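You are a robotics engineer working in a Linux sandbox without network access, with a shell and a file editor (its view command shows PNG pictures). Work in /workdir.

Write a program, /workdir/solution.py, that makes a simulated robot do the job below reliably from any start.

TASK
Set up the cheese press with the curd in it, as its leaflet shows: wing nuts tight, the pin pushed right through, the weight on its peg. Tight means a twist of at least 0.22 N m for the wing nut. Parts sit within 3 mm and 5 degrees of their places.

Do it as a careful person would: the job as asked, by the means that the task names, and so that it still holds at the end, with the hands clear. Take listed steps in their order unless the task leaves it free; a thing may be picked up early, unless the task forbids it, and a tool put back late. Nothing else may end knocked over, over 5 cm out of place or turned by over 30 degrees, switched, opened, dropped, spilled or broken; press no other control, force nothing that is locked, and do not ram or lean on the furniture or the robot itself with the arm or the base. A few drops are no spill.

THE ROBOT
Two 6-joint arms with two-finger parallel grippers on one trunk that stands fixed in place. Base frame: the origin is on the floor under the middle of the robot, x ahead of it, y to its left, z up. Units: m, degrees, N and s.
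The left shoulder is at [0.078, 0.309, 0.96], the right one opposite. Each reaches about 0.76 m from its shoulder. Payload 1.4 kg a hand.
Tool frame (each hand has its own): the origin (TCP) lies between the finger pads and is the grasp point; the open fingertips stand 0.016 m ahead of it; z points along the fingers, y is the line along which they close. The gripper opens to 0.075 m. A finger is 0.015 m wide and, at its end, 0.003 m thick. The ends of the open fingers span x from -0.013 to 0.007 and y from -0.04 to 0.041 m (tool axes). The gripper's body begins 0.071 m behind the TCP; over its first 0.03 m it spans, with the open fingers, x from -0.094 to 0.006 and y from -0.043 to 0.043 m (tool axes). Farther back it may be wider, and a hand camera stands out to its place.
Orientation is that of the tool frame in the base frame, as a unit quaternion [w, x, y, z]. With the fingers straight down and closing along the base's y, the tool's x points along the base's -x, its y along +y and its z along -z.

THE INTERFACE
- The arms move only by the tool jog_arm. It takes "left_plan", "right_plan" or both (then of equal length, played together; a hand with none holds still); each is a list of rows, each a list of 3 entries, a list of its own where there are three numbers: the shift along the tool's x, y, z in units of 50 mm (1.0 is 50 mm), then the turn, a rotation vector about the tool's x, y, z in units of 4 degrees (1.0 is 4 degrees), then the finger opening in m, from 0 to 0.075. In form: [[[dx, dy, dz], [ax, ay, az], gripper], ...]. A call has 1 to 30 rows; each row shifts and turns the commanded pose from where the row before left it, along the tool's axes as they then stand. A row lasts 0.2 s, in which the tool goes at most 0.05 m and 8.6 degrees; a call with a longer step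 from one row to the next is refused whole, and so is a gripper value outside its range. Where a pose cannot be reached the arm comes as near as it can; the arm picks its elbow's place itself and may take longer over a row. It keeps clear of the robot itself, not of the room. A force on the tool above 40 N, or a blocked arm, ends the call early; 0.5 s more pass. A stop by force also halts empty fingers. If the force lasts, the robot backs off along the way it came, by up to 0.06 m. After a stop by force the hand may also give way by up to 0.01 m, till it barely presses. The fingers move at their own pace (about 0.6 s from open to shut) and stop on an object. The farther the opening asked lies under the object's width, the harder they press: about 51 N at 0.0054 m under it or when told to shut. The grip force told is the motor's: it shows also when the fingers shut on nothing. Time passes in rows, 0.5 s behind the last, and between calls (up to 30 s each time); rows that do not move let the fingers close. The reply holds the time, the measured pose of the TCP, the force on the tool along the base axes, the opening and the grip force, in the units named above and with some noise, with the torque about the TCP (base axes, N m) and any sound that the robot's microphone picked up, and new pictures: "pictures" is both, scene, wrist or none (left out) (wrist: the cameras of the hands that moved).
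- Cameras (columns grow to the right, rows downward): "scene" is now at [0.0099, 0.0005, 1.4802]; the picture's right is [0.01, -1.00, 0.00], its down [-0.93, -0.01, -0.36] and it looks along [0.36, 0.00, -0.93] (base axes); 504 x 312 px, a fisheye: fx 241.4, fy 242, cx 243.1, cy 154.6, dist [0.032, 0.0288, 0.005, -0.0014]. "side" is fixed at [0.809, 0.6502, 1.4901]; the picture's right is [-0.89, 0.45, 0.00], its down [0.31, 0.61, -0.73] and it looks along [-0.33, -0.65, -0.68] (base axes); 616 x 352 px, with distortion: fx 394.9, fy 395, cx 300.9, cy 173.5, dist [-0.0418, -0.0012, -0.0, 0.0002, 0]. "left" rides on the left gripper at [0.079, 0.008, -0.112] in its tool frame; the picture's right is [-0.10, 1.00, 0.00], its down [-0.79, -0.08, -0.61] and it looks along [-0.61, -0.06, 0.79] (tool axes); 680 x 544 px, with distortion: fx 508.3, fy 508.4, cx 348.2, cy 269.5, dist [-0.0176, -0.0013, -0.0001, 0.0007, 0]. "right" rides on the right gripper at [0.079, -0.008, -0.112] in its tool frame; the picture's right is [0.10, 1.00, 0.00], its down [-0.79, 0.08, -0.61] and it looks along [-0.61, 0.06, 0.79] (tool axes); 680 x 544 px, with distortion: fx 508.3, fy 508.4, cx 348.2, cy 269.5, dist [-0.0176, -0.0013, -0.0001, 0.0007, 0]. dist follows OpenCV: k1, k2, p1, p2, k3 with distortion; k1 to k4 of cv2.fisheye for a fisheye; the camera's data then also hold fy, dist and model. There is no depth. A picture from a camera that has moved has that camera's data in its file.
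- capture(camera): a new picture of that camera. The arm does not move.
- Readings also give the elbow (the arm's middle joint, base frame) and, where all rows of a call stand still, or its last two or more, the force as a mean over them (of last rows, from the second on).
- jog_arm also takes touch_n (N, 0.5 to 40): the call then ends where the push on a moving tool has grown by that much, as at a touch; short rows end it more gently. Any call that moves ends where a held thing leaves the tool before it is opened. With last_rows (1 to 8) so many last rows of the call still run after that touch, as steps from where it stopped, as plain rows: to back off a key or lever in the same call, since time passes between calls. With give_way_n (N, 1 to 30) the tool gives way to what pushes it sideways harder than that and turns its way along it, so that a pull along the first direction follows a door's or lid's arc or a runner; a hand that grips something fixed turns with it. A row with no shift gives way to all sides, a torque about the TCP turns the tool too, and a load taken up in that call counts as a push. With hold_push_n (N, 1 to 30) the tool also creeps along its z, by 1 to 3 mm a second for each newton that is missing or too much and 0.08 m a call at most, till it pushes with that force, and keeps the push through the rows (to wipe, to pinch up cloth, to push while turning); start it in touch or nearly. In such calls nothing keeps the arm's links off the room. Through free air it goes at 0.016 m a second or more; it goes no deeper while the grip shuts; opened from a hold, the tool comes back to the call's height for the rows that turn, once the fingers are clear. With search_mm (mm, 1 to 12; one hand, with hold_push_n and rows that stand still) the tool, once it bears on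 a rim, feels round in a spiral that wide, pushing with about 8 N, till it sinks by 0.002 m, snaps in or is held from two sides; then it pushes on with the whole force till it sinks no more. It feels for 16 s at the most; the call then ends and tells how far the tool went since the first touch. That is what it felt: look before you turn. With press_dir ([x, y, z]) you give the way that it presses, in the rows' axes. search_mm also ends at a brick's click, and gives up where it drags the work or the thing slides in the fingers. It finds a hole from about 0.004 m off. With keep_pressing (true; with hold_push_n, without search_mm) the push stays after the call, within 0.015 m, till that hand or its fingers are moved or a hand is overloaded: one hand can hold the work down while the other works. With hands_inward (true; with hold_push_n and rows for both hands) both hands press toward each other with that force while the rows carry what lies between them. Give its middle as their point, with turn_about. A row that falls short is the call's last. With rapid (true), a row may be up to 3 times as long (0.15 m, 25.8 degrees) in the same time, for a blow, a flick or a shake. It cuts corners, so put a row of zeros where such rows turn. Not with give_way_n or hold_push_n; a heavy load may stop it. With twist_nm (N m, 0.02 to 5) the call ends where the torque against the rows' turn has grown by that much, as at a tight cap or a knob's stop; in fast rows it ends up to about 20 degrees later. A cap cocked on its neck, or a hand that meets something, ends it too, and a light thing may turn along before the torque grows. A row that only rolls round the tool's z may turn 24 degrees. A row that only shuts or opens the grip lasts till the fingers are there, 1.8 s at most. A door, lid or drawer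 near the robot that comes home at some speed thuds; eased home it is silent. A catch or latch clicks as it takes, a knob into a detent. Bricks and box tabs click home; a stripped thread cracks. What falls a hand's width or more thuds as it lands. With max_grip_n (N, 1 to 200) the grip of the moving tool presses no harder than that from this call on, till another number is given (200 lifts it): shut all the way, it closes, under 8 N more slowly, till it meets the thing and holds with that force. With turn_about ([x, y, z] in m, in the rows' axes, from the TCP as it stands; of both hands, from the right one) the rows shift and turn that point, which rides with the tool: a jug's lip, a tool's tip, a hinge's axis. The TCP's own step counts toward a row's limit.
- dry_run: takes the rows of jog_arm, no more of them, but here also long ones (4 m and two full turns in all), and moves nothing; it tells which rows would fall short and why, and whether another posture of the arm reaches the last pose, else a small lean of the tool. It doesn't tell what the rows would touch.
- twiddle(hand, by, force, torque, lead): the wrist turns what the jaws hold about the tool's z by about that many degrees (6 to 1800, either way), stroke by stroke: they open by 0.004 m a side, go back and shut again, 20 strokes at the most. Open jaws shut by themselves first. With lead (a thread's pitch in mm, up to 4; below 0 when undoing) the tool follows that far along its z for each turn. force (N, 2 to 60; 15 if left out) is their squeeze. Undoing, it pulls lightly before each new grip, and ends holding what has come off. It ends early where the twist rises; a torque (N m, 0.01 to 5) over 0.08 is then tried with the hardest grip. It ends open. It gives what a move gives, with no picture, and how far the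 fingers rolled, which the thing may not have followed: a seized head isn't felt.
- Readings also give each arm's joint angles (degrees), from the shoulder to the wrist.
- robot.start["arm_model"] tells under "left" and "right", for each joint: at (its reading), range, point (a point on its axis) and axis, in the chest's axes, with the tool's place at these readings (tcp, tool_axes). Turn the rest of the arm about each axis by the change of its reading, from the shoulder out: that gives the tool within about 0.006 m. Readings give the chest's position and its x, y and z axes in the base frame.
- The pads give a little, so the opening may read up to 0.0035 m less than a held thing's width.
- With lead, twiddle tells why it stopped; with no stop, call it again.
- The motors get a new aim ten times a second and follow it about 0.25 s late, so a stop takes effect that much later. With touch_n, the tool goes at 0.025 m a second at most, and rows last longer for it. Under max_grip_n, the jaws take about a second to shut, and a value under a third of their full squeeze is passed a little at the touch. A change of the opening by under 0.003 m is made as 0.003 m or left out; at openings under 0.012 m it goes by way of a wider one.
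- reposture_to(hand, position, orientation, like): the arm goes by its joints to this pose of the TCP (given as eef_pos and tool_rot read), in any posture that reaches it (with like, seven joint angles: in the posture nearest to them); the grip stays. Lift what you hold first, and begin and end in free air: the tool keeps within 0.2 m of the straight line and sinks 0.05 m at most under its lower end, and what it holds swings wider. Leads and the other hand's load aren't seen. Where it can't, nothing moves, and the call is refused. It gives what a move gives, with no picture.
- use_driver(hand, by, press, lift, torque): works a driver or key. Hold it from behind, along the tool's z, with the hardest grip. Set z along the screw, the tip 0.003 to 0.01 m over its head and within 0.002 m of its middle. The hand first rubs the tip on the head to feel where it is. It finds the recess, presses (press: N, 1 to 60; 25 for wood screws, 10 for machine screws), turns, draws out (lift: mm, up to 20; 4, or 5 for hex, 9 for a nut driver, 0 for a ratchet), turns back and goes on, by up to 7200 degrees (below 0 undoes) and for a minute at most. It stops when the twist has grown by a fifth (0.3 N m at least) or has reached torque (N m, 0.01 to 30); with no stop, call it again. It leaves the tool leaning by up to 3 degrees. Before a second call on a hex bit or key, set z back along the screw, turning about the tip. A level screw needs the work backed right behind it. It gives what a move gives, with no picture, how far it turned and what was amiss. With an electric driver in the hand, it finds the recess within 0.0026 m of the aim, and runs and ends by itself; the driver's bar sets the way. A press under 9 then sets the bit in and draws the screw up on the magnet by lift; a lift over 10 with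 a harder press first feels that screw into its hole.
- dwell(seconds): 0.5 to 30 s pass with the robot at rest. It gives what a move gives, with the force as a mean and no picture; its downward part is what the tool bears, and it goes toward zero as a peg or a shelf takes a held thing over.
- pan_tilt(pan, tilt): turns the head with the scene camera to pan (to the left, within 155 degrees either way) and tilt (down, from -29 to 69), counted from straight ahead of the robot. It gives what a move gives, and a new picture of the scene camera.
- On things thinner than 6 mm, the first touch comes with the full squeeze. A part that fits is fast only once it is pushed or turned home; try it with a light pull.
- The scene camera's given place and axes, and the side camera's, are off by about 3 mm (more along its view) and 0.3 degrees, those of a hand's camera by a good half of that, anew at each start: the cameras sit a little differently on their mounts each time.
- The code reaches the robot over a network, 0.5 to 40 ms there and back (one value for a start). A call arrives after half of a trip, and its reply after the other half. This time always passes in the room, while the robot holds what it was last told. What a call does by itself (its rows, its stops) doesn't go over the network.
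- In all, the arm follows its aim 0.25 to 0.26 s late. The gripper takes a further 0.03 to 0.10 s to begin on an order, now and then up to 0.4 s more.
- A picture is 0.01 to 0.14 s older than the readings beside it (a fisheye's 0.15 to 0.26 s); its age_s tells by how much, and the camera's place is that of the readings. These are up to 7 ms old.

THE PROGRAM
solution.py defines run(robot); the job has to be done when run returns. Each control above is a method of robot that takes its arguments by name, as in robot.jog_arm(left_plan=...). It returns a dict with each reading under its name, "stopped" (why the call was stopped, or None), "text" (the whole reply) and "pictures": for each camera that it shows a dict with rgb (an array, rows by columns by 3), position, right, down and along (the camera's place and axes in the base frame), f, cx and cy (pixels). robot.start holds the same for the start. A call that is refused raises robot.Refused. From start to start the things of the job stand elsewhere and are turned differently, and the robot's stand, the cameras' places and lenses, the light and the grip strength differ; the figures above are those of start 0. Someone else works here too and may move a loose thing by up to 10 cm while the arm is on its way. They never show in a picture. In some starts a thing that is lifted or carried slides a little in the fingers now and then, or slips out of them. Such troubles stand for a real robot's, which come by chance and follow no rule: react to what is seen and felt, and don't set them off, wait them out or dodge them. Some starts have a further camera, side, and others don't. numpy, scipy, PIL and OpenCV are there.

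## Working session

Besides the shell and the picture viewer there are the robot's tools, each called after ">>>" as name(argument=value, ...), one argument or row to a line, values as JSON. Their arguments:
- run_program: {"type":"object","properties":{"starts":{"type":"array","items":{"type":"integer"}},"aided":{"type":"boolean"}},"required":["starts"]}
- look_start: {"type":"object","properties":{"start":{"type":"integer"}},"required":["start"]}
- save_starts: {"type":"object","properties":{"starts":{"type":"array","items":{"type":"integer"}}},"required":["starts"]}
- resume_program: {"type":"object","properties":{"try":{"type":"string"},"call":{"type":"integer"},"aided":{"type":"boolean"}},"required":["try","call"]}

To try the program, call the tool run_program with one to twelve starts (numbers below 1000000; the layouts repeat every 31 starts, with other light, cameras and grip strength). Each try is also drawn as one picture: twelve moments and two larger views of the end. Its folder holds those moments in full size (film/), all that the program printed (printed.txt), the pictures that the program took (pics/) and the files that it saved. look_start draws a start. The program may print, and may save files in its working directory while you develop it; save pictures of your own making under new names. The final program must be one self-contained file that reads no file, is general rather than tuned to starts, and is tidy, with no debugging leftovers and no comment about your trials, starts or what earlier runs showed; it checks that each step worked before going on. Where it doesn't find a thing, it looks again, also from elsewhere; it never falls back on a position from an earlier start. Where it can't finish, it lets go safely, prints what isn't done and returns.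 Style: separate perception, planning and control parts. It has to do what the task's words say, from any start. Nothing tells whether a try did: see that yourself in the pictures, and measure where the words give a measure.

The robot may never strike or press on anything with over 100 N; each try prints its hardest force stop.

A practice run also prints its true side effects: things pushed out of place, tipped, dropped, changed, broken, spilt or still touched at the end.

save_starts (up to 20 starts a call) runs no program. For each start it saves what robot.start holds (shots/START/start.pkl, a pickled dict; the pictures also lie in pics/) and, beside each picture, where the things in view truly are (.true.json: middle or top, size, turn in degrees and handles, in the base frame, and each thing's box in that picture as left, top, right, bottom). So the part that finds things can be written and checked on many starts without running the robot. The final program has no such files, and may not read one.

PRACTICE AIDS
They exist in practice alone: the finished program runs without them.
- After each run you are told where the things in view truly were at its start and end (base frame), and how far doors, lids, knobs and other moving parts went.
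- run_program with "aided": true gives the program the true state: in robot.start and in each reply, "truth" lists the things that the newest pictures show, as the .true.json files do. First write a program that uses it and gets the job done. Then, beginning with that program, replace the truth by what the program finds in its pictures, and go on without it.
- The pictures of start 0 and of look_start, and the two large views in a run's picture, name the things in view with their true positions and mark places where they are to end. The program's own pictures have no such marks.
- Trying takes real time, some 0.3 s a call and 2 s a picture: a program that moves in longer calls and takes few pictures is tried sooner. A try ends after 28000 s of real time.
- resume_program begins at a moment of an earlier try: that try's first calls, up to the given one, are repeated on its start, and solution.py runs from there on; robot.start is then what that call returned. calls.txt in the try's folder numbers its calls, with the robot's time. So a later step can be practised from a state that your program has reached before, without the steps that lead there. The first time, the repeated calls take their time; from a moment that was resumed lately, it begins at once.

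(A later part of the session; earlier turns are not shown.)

View /workdir/tmp/a.png

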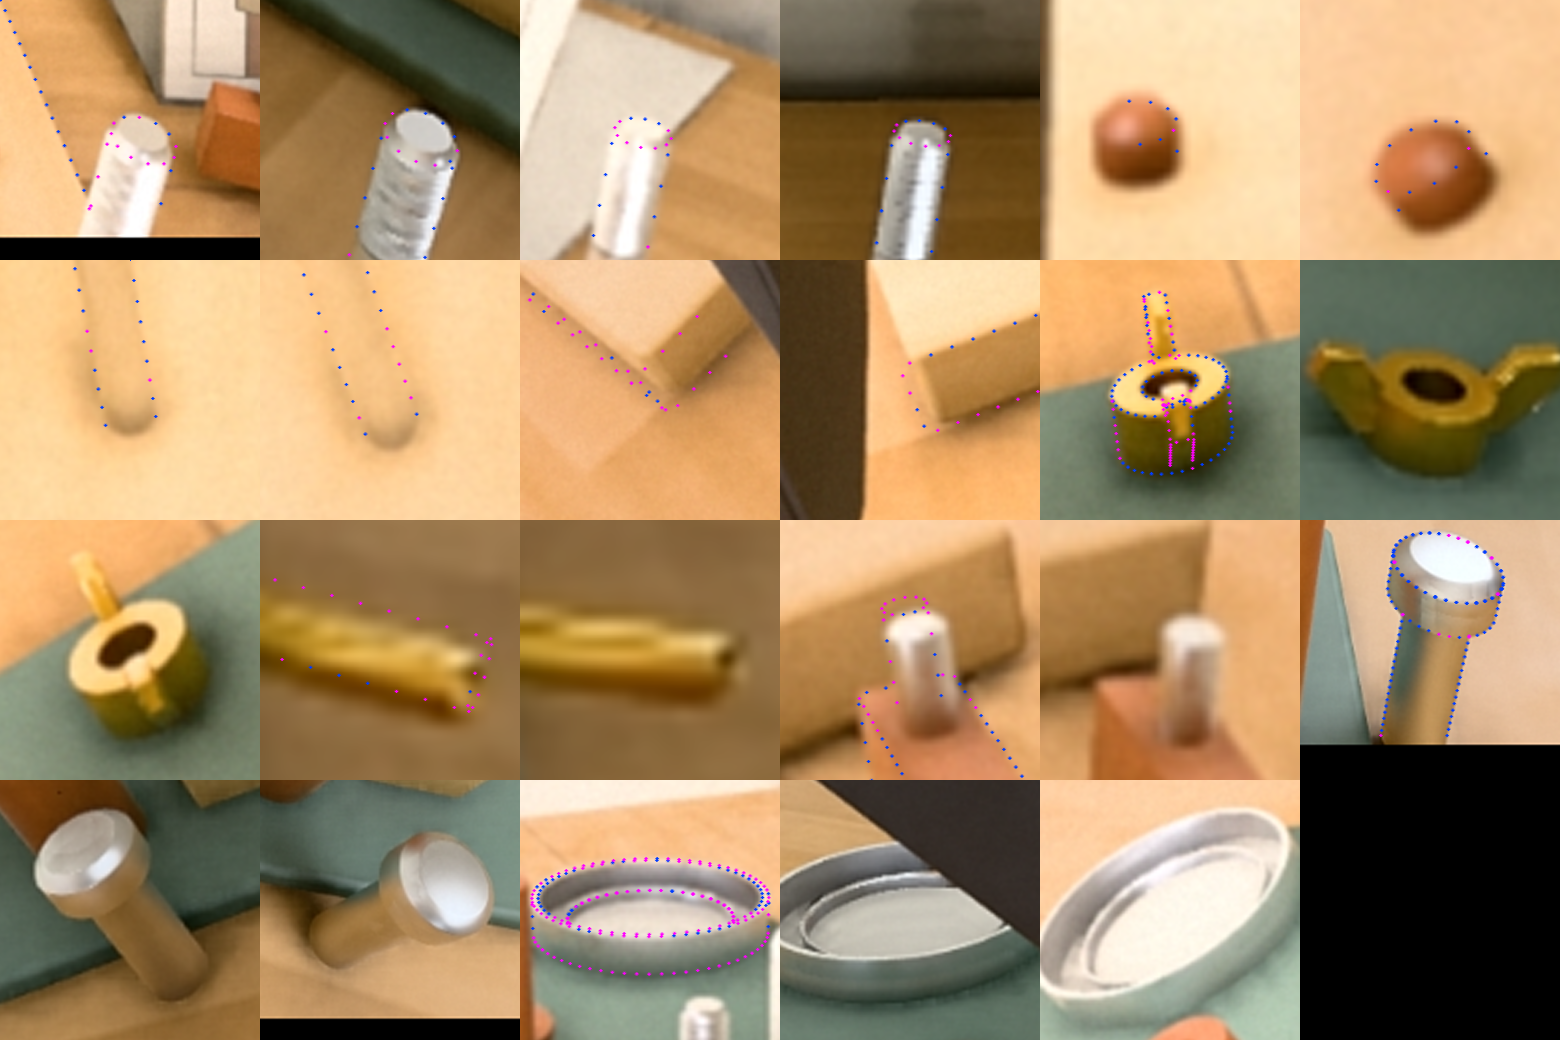

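```bash
cd /workdir; python3 - <<'E'
p='/workdir/src/00_head.py'; s=open(p).read()
s=s.replace('''    """A convex solid, given by its corners in millimetres."""

    def __init__(self, corners, stuff=None):
        self.corners, self.stuff = np.array(corners, float) * MM, stuff''','''    """A convex solid, given by its corners and the radius of its edges in millimetres."""

    def __init__(self, corners, stuff=None, soft=0.3):
        self.corners, self.stuff, self.soft = np.array(corners, float) * MM, stuff, soft * MM''')
s=s.replace('''bore=0, at=(0, 0, 0), axis=Z):''','''bore=0, at=(0, 0, 0), axis=Z, soft=0.3):''')
s=s.replace('''self.at, self.axis, self.stuff = np.array(at, float) * MM, axis, stuff''','''self.at, self.axis, self.stuff, self.soft = np.array(at, float) * MM, axis, stuff, soft * MM''')
s=s.replace('''for h in spaced(self.low, self.high, step) for side in (1, -1)]''','''for h in spaced(self.low + self.soft, self.high - self.soft, step) for side in (1, -1)]''')
s=s.replace('''def box(x, y, z, stuff=None):
    return Hull(grid(x, y, z), stuff)''','''def box(x, y, z, stuff=None, soft=0.3):
    return Hull(grid(x, y, z), stuff, soft)''')
s=s.replace('''        edges = [row for s in solids for row in s.edges(step)]
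        for point, tangent, first, second in (row for h in holes for row in h.circles(h.radius, -1, step / 2)):
            edges.append([point, tangent, first, first])
        edges = np.array(edges)
        self.edges = edges[self.distance(edges[:, 0] + 0.3 * MM * (edges[:, 2] + edges[:, 3])) > -0.1 * MM]
''','''        edges = [(row, s.soft) for s in solids for row in s.edges(step)]
        edges += [(row[:3] + row[2:3], 0) for hole in holes for row in hole.circles(hole.radius, -1, step / 2)]
        rows, softs = np.array([row for row, _ in edges]), np.array([soft for _, soft in edges])
        bare = self.distance(rows[:, 0] + 0.3 * MM * (rows[:, 2] + rows[:, 3])) > -0.1 * MM
        self.edges, self.softs = rows[bare], softs[bare]
''')
s=s.replace('''def grid(*axes):''','''def thinned(points, step):
    return points[np.unique(np.round(points / step), axis=0, return_index=True)[1]]


def grid(*axes):''')
s=s.replace('''        self.points = np.vstack([self.edges[:, 0], self.skin[:, 0]])
''','''        self.points = np.vstack([self.edges[:, 0], self.skin[:, 0]])
        self.sparse = thinned(self.points, 12 * MM)
''')
open(p,'w').write(s)
p='/workdir/src/22_view.py'; s=open(p).read()
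a=s.index('def outline'); b=s.index('def in_sight')
s=s[:a]+'''class Outline:
    """The edges of a posed shape that face an eye.

    corners lie on the sharp solid, points on its rounded edges; out is nought except on the rim.
    """

    def __init__(self, shape, pose, eye):
        eye = carry(inverse(pose), eye)
        corners, tangents, first, second = shape.edges.transpose(1, 0, 2)
        facing = [np.sum(normal * (eye - corners), axis=1) > 0 for normal in (first, second)]
        rim, keep, mean = (facing[0] ^ facing[1])[:, None], facing[0] | facing[1], first + second
        out = unit(np.cross(tangents, eye - corners))
        out *= np.sign(np.sum(out * mean, axis=1))[:, None]
        core = mean / (1 + np.sum(first * second, axis=1))[:, None]
        points = corners + shape.softs[:, None] * (np.where(rim, out, unit(mean)) - core)
        trust = np.where(rim[:, 0], 1, 1 / (1 + (shape.softs / MM) ** 2))

        centres, axes, radii = shape.stations[:, :3], shape.stations[:, 3:6], shape.stations[:, 6:]
        sideways = np.cross(axes, eye - centres)
        sine = np.minimum(np.abs(radii) / np.maximum(norm(sideways)[:, None], 1e-6), 1)
        sideways, seen = unit(sideways), sine[:, 0] < 1
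        spokes = np.sign(radii) * sideways * np.sqrt(1 - sine ** 2) + np.cross(sideways, axes) * sine
        flanks = (centres + spokes * np.abs(radii))[seen]

        self.corners, self.points = (carry(pose, np.vstack([p[keep], flanks])) for p in (corners, points))
        self.tangents = spin(pose, np.vstack([tangents[keep], axes[seen]]))
        self.out = spin(pose, np.vstack([(out * rim)[keep], spokes[seen]]))
        self.trust = np.r_[trust[keep], np.ones(len(flanks))]


'''+s[b:]
a=s.index('    def edges_of'); b=s.index('    def edges_near')
s=s[:a]+'''    def edges_of(self, thing, things):
        """The thing's visible edge points with their pixels, normals in the picture and weights."""
        line = Outline(thing.shape, thing.pose(self.postures), self.pose()[:3, 3])
        pixels = self.project(line.points)
        keep = self.lens.shows(pixels)
        keep[keep] = self.unhidden(line.corners[keep], {thing, *things}, thing.parent)
        along = self.project(line.points[keep] + line.tangents[keep] * thing.shape.step) - pixels[keep]
        weights = line.trust[keep] * np.minimum(1, norm(along) / 6)
        return line.points[keep], pixels[keep], unit(along[:, ::-1] * [1, -1]), weights

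'''+s[b:]
s=s.replace('''        self.points, pixels, normals, stretch = view.edges_of(thing, things)
        self.weights = np.minimum(1, stretch * thing.shape.step / MM / 6)
''','''        self.points, pixels, normals, self.weights = view.edges_of(thing, things)
''')
open(p,'w').write(s)
E
cat > src/10_parts.py <<'E'

# ---- The parts. Sizes in millimetres; z is up as a part sits in the press. ----

TABLE_TOP = 0.74
DECK = 27
PRESS_AXIS = -36
ROD_SPAN = 88
RODS = (PRESS_AXIS - ROD_SPAN, PRESS_AXIS + ROD_SPAN)
ROD_TOP = 155
PIVOT = (-35, 50.4)
LEVER_HOLE = (-103, 11)
LEVER_PEG = 105


def wing(side):
    outline = ((7, 3.5), (18.3, 12), (18.3, 16.5), (14.5, 17.8), (7, 10.5))
    return Hull([(side * x, y, z) for x, z in outline for y in both(1.7)], "brass")


SHAPES = {
    "board": Shape([box(both(160), both(130), (0, 10), "green", soft=2)], step=10),
    "holder": Shape([box(both(15), both(15), (0, 16), "pale")], [Tube(15, 0, 16)], step=3),
    "base": Shape([box(both(150), both(65), (0, DECK), "pale", soft=3)]
                  + [Tube(8, DECK, ROD_TOP, at=(x, 0, 0), soft=1) for x in RODS]
                  + [Tube(7.6, DECK - 3, DECK + 7, "red", at=(PRESS_AXIS + x, y, 0), soft=3)
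                     for x, y in grid(both(38.8), both(38.8))], step=5),
    "dish": Shape([Tube(100, 0, 18, "steel", bore=95), Tube(95, 0, 3, "steel"), Tube(73, 3, 8, "steel", bore=69)],
                  step=6),
    "mould": Shape([Tube(67, 0, 52, "white", bore=59.8), Tube(60, 0, 4)], step=5),
    "curd": Shape([Tube(54, 0, 40, "cream", soft=3)]),
    "follower": Shape([Tube(58, 0, 12, "red", soft=0.8), Tube(28, 12, 26, "red", soft=0.8)]),
    "pillar": Shape([Tube(26, 0, 92, "red", bore=9.2)], step=3),
    "bridge": Shape([box(both(104), both(19), (0, 16), "pale")]
                    + [box((PIVOT[0] - 11, PIVOT[0] + 11), (7.6 * s, 15.5 * s), (16, 61), "pale") for s in (1, -1)],
                    [Tube(d, 0, 16, at=(x, 0, 0)) for x, d in ((-ROD_SPAN, 9), (0, 14.8), (ROD_SPAN, 9))]
                    + [Tube(6.4, *ends, at=(PIVOT[0], 0, PIVOT[1]), axis=Y) for ends in ((-15.5, -7.6), (7.6, 15.5))]),
    "nut": Shape([Tube(17, 0, 11, "brass", bore=8.2), wing(1), wing(-1)], step=2),
    "plunger": Shape([Tube(13.8, 0, 48), Tube(22, 48, 58, "steel", soft=3)], step=2.5),
    "lever": Shape([box(both(115), both(7), (0, 22), "red"), Tube(7, 22, 38, "steel", at=(LEVER_PEG, 0, 0))],
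                   [Tube(6.4, -7, 7, at=(LEVER_HOLE[0], 0, LEVER_HOLE[1]), axis=Y)]),
    "pin": Shape([Hull([(9.3 * np.cos(a), 9.3 * np.sin(a), z) for a in np.arange(6) * 60 * DEG for z in (0, 18)],
                       "brass"), Tube(6, -37, 0, "brass")], step=2.5),
    "weight": Shape([Tube(44, 0, 28, "dark", bore=9)], step=3),
}


# ---- The hand, in its tool frame. ----

WIDE_OPEN = 0.075
FINGERTIP = 0.016


def finger(side):
    """A finger whose pad lies in the plane y = 0."""
    cuts = ((16, -3, 0, 2.5), (-14, -31, 0.5, 6.5), (-58, -80, 2.5, 24.6))
    rings = [grid((back, 7.5), (side * inner, side * outer), [z]) for z, back, inner, outer in cuts]
    return Shape([Hull(np.vstack(pair)) for pair in zip(rings, rings[1:])], step=5)


FINGERS = {side: finger(side) for side in (1, -1)}
PALM = Shape([box((-95, 7), both(43), (-86, -58)), Tube(58, -185, -86, at=(-44, 0, 0)),
              box((-15, 70), both(12), (-116, -104)), box((61, 97), both(26), (-128, -91))], step=8)


def hand_bodies(tool, gap):
    return [(PALM, tool)] + [(FINGERS[side], tool @ shift(Y * side * gap / 2)) for side in FINGERS]


def tool_axes(yaw, pitch, lean=0):
    """Fingers down, then leaned to the left, swung ahead by pitch and turned about the vertical."""
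    yaw, pitch, lean = (np.asarray(angle, float)[..., None] for angle in (yaw, pitch, lean))
    return rotation(yaw * Z) @ rotation(-pitch * Y) @ rotation(lean * X) @ np.diag([-1.0, 1, -1])

E
python3 - <<'E'
p='/workdir/src/20_frames.py'; s=open(p).read()
s=s.replace('''def hand_bodies(tool, gap):
    return [(PALM, tool)] + [(FINGERS[side], tool @ shift(Y * side * gap / 2)) for side in FINGERS]


''','')
open(p,'w').write(s)
p='/workdir/src/15_chain.py'; s=open(p).read()
s=s.replace('''    def spare(self''','''    def balls(self, joints):
        """Centres and radii of balls that cover the forearm and the wrist."""
        elbow, pitch = self.points[2:4]
        wrist = carry(self.rest_pose, self.wrist_in_tool)
        cover = [(2, elbow + (pitch - elbow) * t, 0.045) for t in np.linspace(0, 1, 6)]
        cover += [(3, wrist + self.axes[4] * 0.06, 0.045), (3, (wrist + pitch) / 2 + self.axes[4] * 0.04, 0.04)]
        links = self.links(joints)
        centres = [carry(links[..., link, :, :], centre) for link, centre, _ in cover]
        return np.stack(centres, axis=-2), np.array([radius for _, _, radius in cover])

    def spare(self''')
open(p,'w').write(s)
p='/workdir/dev/viz.py'; s=open(p).read()
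s=s.replace("P=outline(sh,carry(inverse(T),view.pose()[:3,3]))[0]; dot(view.project(carry(T,P))","P=Outline(sh,T,view.pose()[:3,3]).points; dot(view.project(P)")
open(p,'w').write(s)
E
cat > src/50_space.py <<'E'

# ======================================================================================
# Planning
# ======================================================================================

class Space:
    """The room as one arm has to keep clear of it."""

    FAR = 0.04

    def __init__(self, scene, hand, postures, without=()):
        self.scene, self.limb = scene, postures[hand].limb
        self.chain = self.limb.chain
        other = postures[HANDS[hand == "left"]]
        self.other_balls = other.limb.chain.balls(other.joints())
        self.bodies = other.bodies() + [(t.shape, t.pose(postures)) for t in scene.things
                                        if t.parent != hand and t not in without]

    def distance(self, points):
        """How far the points are from everything, up to FAR."""
        flat = points.reshape(-1, 3)
        gaps = np.minimum(self.scene.room_distance(flat), self.FAR)
        low, high = flat.min(axis=0) - self.FAR, flat.max(axis=0) + self.FAR
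        for shape, pose in self.bodies:
            corners = carry(pose, shape.corners)
            first, last = corners.min(axis=0), corners.max(axis=0)
            if np.all(first < high) and np.all(last > low):
                near = np.flatnonzero(np.all((flat > first - self.FAR) & (flat < last + self.FAR), axis=1))
                gaps[near] = np.minimum(gaps[near], shape.distance(carry(inverse(pose), flat[near])))
        return gaps.reshape(points.shape[:-1])

    def arm_room(self, joints):
        """Room round the forearm and wrist; the other arm is given a wide berth."""
        centres, radii = self.chain.balls(joints)
        tools = self.chain.tool(joints)
        outer = np.concatenate([centres, carry(tools, np.array([[0, 0, 0], [-0.05, 0, -0.08], [0.07, 0, -0.11]]))], -2)
        apart = norm(outer[..., None, :] - self.other_balls[0]).min(axis=(-1, -2)) - 0.11
        beside = np.min(self.scene.room_distance(centres) - radii, axis=-1)
        return np.minimum(apart, beside)

    def room(self, joints, probes):
        """The least gap at each posture; probes are points of the hand and its load in the tool frame."""
        gaps = self.distance(carry(self.chain.tool(joints), probes)).min(axis=-1)
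        return np.minimum(gaps, self.arm_room(joints))

    def sweep(self, first, last):
        """Postures about a centimetre apart on the straight line between two."""
        travel = np.abs(last - first) @ [0.5, 0.5, 0.4, 0.25, 0.2, 0.13]
        return np.linspace(first, last, int(travel / 0.015) + 2)

    def route(self, first, last, probes, margin=0.018):
        """Postures to pass on a free way between two, or None."""
        ends = self.chain.tool(np.array([first, last]))
        spare = self.room(np.array([first, last]), probes) - 2 * MM

        def free(stops):
            path = np.vstack([self.sweep(a, b) for a, b in zip(stops, stops[1:])])
            tools = self.chain.tool(path)
            away = norm(tools[:, None, :3, 3] - ends[:, :3, 3])
            return np.all(self.room(path, probes) > np.minimum(margin, np.min(spare + 0.2 * away, axis=1)))

        def raised(joints, tool):
            """The posture itself, and ones with the hand higher up and drawn in."""
            inward = unit((self.chain.foot - tool[:3, 3]) * [1, 1, 0])
            moves = [shift(Z * up + inward * back) @ turn(np.cross(Z, inward) * swing * DEG, tool[:3, 3]) @ tool
                     for up, back, swing in ((0.05, 0, 0), (0.1, 0.03, 0), (0.1, 0, 20), (0.17, 0.06, 15),
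                                             (0.24, 0.08, 30))]
            higher = self.chain.solve(np.array(moves))
            return [[]] + [[q] for q in higher[self.chain.spare(higher) > 2 * DEG]]

        ways = [[first, *up, *down, last] for up in raised(first, ends[0]) for down in raised(last, ends[1])]
        ways.sort(key=lambda stops: sum(len(self.sweep(a, b)) for a, b in zip(stops, stops[1:])))
        hubs = [np.r_[q[0], np.array([15, 75, 55, 90]) * DEG, q[5]] for q in (first, last)]
        ways += [[first, *up, *hubs, *down, last]
                 for up in raised(first, ends[0])[:3] for down in raised(last, ends[1])[:3]]
        return next((stops[1:] for stops in ways if free(stops)), None)


def hand_probes(gap, load=None, fine=False):
    """Points on the hand, and on the thing that it holds, in the tool frame."""
    bodies = hand_bodies(np.eye(4), gap) + ([load] if load else [])
    return np.vstack([carry(pose, shape.points if fine and shape is not PALM else shape.sparse)
                      for shape, pose in bodies])


def effort(first, last):
    return np.abs(last - first) @ [1, 1, 1, 0.7, 0.7, 0.5]


def aimed_postures(limb, targets, distances, rng, pixel_ray=(0, -0.2, 1)):
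    """Reachable postures whose hand camera looks at the targets from these distances."""
    count, chain = len(targets), limb.chain
    bearing = np.arctan2(*(targets - chain.foot)[:, 1::-1].T)
    yaw, pitch, lean = rng.uniform([-110, -30, -35], [110, 45, 35], (count, 3)).T * DEG
    axes = tool_axes(bearing + yaw, pitch, lean)
    mount = limb.camera.local()
    offsets = mount[:3, 3] + distances[:, None] * (mount[:3, :3] @ unit(pixel_ray))
    joints = chain.solve(pose_of(axes, targets - (axes @ offsets[..., None])[..., 0]))
    radius = norm((chain.tool(np.nan_to_num(joints))[:, :3, 3] - chain.foot)[:, :2])
    return joints[(chain.spare(joints) > 7 * DEG) & (radius > 0.25) & (np.abs(joints[:, 0]) < 75 * DEG)]


def sight(limb, lens, joints, points):
    """How well the open hand's camera shows each point from each posture, 0 to 1, and from where."""
    tools = limb.chain.tool(joints)
    cameras = tools @ limb.camera.local()
    local = carry(inverse(cameras), points)
    pixels = lens.project(local)
    mask = lens.covered([(shape, inverse(limb.camera.local()) @ pose)
                         for shape, pose in hand_bodies(np.eye(4), WIDE_OPEN)], 12)
    shown = lens.shows(pixels, 25) & (sample(mask, pixels, cv2.INTER_NEAREST) == 0)
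    return shown * np.minimum(1, (0.33 / norm(local)) ** 2), unit(cameras[:, None, :3, 3] - points)


def survey_postures(space, lens, cells, start, count, rng):
    """Postures whose pictures together show the cells, from more than one side."""
    targets = cells[rng.integers(len(cells), size=4000)]
    joints = aimed_postures(space.limb, targets, rng.uniform(0.3, 0.48, len(targets)), rng)[:500]
    joints = joints[space.room(joints, hand_probes(WIDE_OPEN)) > 0.025]
    quality, ways = sight(space.limb, lens, joints, cells)
    quality = quality * np.clip(1.5 * ways[..., 2], 0, 1)
    chosen, want = [], np.ones(quality.shape)
    for _ in range(count):
        best = np.argmax(np.sum(quality * want, axis=1))
        alike = np.exp(-(angle_between(ways, ways[best]) / (20 * DEG)) ** 2)
        want *= 1 - np.sqrt(quality[best]) * (0.6 + 0.35 * alike)
        chosen.append(joints[best])
    ordered = [start]
    while chosen:
        ordered.append(chosen.pop(int(np.argmin(effort(ordered[-1], np.array(chosen))))))
    return ordered[1:]

E
python3 - <<'E'
p='/workdir/src/22_view.py'; s=open(p).read()
s=s.replace('''

def sample(''','''
    def covered(self, bodies, grow):
        """Mask of what these bodies, posed in the camera's axes, cover."""
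        mask = np.zeros(self.size[::-1], np.uint8)
        for corners in (carry(pose, solid.corners) for shape, pose in bodies for solid in shape.solids):
            if corners[:, 2].min() > 0.02:
                cv2.fillConvexPoly(mask, cv2.convexHull(self.project(corners).round().astype(np.int32)), 1)
        return cv2.dilate(mask, np.ones((2 * grow + 1,) * 2, np.uint8))


def sample(''')
open(p,'w').write(s)
E
cat > src/70_rig.py <<'E'

# ======================================================================================
# Control
# ======================================================================================

class Arm:
    """Turns wanted joint angles into rows. Friction keeps each joint behind its command, so the
    command is led by that much, on the side that the joint is heading for."""

    STIFFNESS = np.array([80, 80, 80, 10, 10, 10.0])

    def __init__(self, start, hand):
        self.hand, self.limb = hand, Limb(start, hand)
        self.chain = self.limb.chain
        self.lead = np.array([0.42, 1.35, 1.15, 1.05, 0.85, 0.95]) * DEG
        self.droop, self.heading, self.extra = np.zeros(6), np.zeros(6), np.zeros(6)
        self.opening, self.posture = WIDE_OPEN, None
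        self.note(start)
        self.rest_command()

    def note(self, reading):
        read = self.chain.solve(read_tool(reading, self.hand))
        told = np.array(reading[self.hand + "_joint angles"])[Chain.JOINTS] * DEG
        read = read if np.abs(read - told).max() < DEG else told
        last, self.gap = self.posture, reading[self.hand + "_finger_gap"]
        self.posture = Posture(self.limb, read, self.heading, self.gap)
        if last:
            self.posture.error.value = last.error.value * np.exp(-effort(last.read, read) / 1.5)

    def rest_command(self):
        """After a stop the robot's command is where the arm stands."""
        self.command = self.posture.read.copy()
        self.command_pose = self.chain.tool(self.command)
        self.extra = np.zeros(6)

    def joints(self):
        return self.posture.joints()

    def tool(self):
        return self.posture.pose()

    def push_lead(self, joints, force, at, torque=(0, 0, 0)):
        """The extra lead with which the arm exerts a force at a point, and a torque."""
        return self.chain.screws(joints).T @ np.r_[force, np.cross(at, force) + torque] / self.STIFFNESS

    def rows_to(self, command, pace):
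        """Rows from the present command to a new one."""
        count = 1
        while True:
            poses = self.chain.tool(np.linspace(self.command, command, count + 1))
            poses[0] = self.command_pose
            steps = inverse(poses[:-1]) @ poses[1:]
            shifts, turns = steps[:, :3, 3], rotation_vector(steps)
            size = max(norm(shifts).max() / 0.048, norm(turns).max() / (8.3 * DEG)) / pace
            if size <= 1:
                break
            count = max(count + 1, int(count * size))
        self.command, self.command_pose = command, poses[-1]
        return [[(s / 0.05).tolist(), (t / (4 * DEG)).tolist(), self.opening] for s, t in zip(shifts, turns)]

    def rows_along(self, path, extra, pace):
        """Rows through true joint angles; extra is added to the lead."""
        rows, reached = [], self.joints()
        for joints in path:
            moving = np.abs(joints - reached) > 0.025 * DEG
            heading = np.where(moving, np.sign(joints - reached), self.heading)
            for goal in ([reached] if np.any(heading != self.heading) and pace < 1 else []) + [joints]:
                goal = np.where(moving, goal, reached)
                self.aim = goal - self.limb.bend(goal, heading) - self.posture.error.value
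                command = self.aim + self.lead * heading + self.droop + extra
                rows += self.rows_to(command.clip(*(self.chain.limits + [0.01, -0.01]).T), 1)
            reached, self.heading, self.extra = goal, heading, extra
        return rows

    def learn(self, moved):
        """After a free move, what a joint still lags goes into its droop and lead."""
        lag = np.clip(self.aim - self.posture.read, -2 * DEG, 2 * DEG) * moved
        self.droop = self.droop + 0.85 * lag
        self.lead = np.clip(self.lead + 0.15 * lag * self.heading, 0.1 * DEG, 2.2 * DEG)

    def still(self, count):
        return [[[0, 0, 0], [0, 0, 0], self.opening]] * count


class Rig:
    """The robot's calls, with the latest readings kept in the arms."""

    def __init__(self, robot):
        self.robot, self.reading = robot, robot.start
        self.arms = {hand: Arm(robot.start, hand) for hand in HANDS}
        self.head = None

    def postures(self):
        return {hand: arm.posture for hand, arm in self.arms.items()}

    def note(self, reading):
        self.reading = reading
        for arm in self.arms.values():
            arm.note(reading)

    def send(self, arm, rows, **options):
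        """Plays the rows; False if the robot ended them early."""
        for first in range(0, len(rows), 30):
            self.note(self.robot.jog_arm(**{arm.hand + "_plan": rows[first:first + 30]}, pictures="none", **options))
            if self.reading["stopped"] or "out of reach" in self.reading["text"]:
                arm.rest_command()
                return False
        return True

    def follow(self, arm, path, pace=1.0, extra=np.zeros(6), free=True, **options):
        """Moves through true joint angles. A free move meets nothing, so its lag can be learnt from."""
        before = arm.joints()
        done = self.send(arm, arm.rows_along(path, extra, pace) + arm.still(1), **options)
        if done and free:
            arm.learn(np.ptp(np.vstack([before, path]), axis=0) > 0.025 * DEG)
        return done

    def travel(self, arm, stops):
        """A long move, which slows down at its end."""
        last = stops[-2] if len(stops) > 1 else arm.joints()
        ease = min(0.5, 0.04 / (effort(last, stops[-1]) + 1e-9))
        return self.follow(arm, [*stops[:-1], stops[-1] + (last - stops[-1]) * ease, stops[-1]])

    def look(self, hand):
        picture = self.robot.capture(camera=hand)["pictures"][hand]
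        return View(picture, self.arms[hand].limb.camera, self.postures())

    def look_from_head(self, pan=0, tilt=62):
        self.note(self.robot.pan_tilt(pan=pan, tilt=tilt))
        self.note(self.robot.dwell(seconds=0.5))
        picture = self.robot.capture(camera="scene")["pictures"]["scene"]
        return View(picture, Frame(read_camera(picture), spread_of(4, 0.35)), self.postures())

E
cat > dev/x_survey.py <<'E'

import pickle, time
class Sc:
    things = []
    def room_distance(self, P):
        return np.minimum(np.minimum(P[..., 2] - 0.90, P[..., 1] + 0.53), 0.62 + 0.25 * (P[..., 2] - 0.74) - P[..., 0])
PARK = {h: np.array([-25 * s, 2, 98, 75, 90, 0]) * DEG for h, s in (("left", 1), ("right", -0.8))}
def run(robot):
    rig = Rig(robot); log = []; moves = []; rng = np.random.default_rng(0); sc = Sc()
    cap = robot.capture
    def state(): return {h: (a.posture.read.copy(), a.heading.copy(), a.gap) for h, a in rig.arms.items()}
    def go(h, q):
        a = rig.arms[h]; sp = Space(sc, h, rig.postures())
        r = sp.route(a.joints(), q, hand_probes(WIDE_OPEN))
        if r is None: print('no route', h); return False
        ok = rig.travel(a, r)
        moves.append((h, 'far', a.aim - a.posture.read, a.heading.copy(), a.command - a.posture.read, a.posture.read))
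        if not ok: print(h, np.round(q / DEG), rig.reading['text'][:200])
        return ok
    for h in HANDS: go(h, PARK[h])
    rig.note(robot.pan_tilt(pan=0, tilt=62)); robot.dwell(seconds=0.5)
    log.append(('scene', robot.capture(camera='scene')['pictures']['scene'], state()))
    for h, ys in (("left", (-0.2, 0.58)), ("right", (-0.68, 0.1))):
        a = rig.arms[h]
        cells = grid(spaced(0.24, 0.76, 0.03), spaced(*ys, 0.03), [0.76])
        for i, q in enumerate(survey_postures(Space(sc, h, rig.postures()), Lens(robot.start['pictures'][h]), cells, a.joints(), 8, rng)):
            if not go(h, q): continue
            log.append((h, robot.capture(camera=h)['pictures'][h], state()))
            if i % 4 == 1:
                for k in range(4):
                    rig.follow(a, [q], pace=0.5)
                    moves.append((h, k, a.aim - a.posture.read, a.heading.copy(), a.command - a.posture.read, a.posture.read, norm(a.tool()[:3, 3] - a.chain.tool(q)[:3, 3])))
        go(h, PARK[h])
    pickle.dump((robot.start, log, moves), open('survey.pkl', 'wb'))
    print('t', rig.reading['t'], 'cpu', round(time.process_time()), 'fine', np.round([m[-1] * 1000 for m in moves if m[1] != 'far'], 1))
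E
./build.sh dev/x_survey.py; cat > dev/fake.py <<'E'
"""kinematic stand-in for the robot: catches bugs before a real run"""
import pickle,sys,numpy as np
sys.path.insert(0,'/workdir/dev'); import lib as L
from scipy.spatial.transform import Rotation
class Fake:
    class Refused(Exception): pass
    def __init__(s,n):
        s.start=pickle.load(open(f'/workdir/shots/{n}/start.pkl','rb')); s.r={k:v for k,v in s.start.items() if k!='pictures'}; s.r['text']=''; s.r['stopped']=None
        s.c={h:L.Chain(s.start,h) for h in L.HANDS}; s.T={h:L.read_tool(s.start,h) for h in L.HANDS}; s.q={h:s.c[h].solve(s.T[h]) for h in L.HANDS}
    def jog_arm(s,left_plan=None,right_plan=None,**k):
        for h,rows in(('left',left_plan),('right',right_plan)):
            if not rows: continue
            assert len(rows)<=30
            for d,w,g in rows:
                assert np.linalg.norm(d)<=1.0 and np.linalg.norm(w)*4<=(8.6 if np.hypot(w[0],w[1])>1e-9 else 24) and 0<=g<=0.075
                s.T[h]=s.T[h]@L.pose_of(L.rotation(np.array(w)*4*L.DEG),np.array(d)*0.05); c=s.c[h].solve(s.T[h]); assert np.isfinite(c).all()
                p=np.array([0.45,1.4,1.2,1.1,0.8,0.95])*L.DEG; s.q[h]=np.clip(s.q[h],c-p,c+p); s.r['t']+=0.2
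            T=s.c[h].tool(s.q[h]); x,y,z,w=Rotation.from_matrix(T[:3,:3]).as_quat()
            s.r.update({h+'_eef_pos':T[:3,3],h+'_tool_rot':[w,x,y,z],h+'_joint angles':np.insert(s.q[h]/L.DEG,2,0),h+'_finger_gap':g})
        s.r['t']+=0.5
        return dict(s.r)
    def capture(s,camera): return dict(pictures=s.start['pictures'])
    def pan_tilt(s,**k): return dict(s.r)
    dwell=pan_tilt
E
cd tmp; time python3 -c "
import sys; sys.path[:0]=['../dev','..']
import fake,solution
for n in (4,11): solution.run(fake.Fake(n))"
```

```text
t 66.0000000000003 cpu 1 fine [0.2 0.2 0.2 0.2 0.  0.1 0.1 0.1 0.2 0.2 0.1 0.1 0.1 0.1 0.1 0.1]
t 69.80000000000035 cpu 2 fine [0.2 0.2 0.2 0.2 0.  0.1 0.1 0.1 0.2 0.1 0.1 0.1 0.1 0.1 0.1 0.2]
real	0m1.549s
user	0m1.637s
sys	0m0.064s
```

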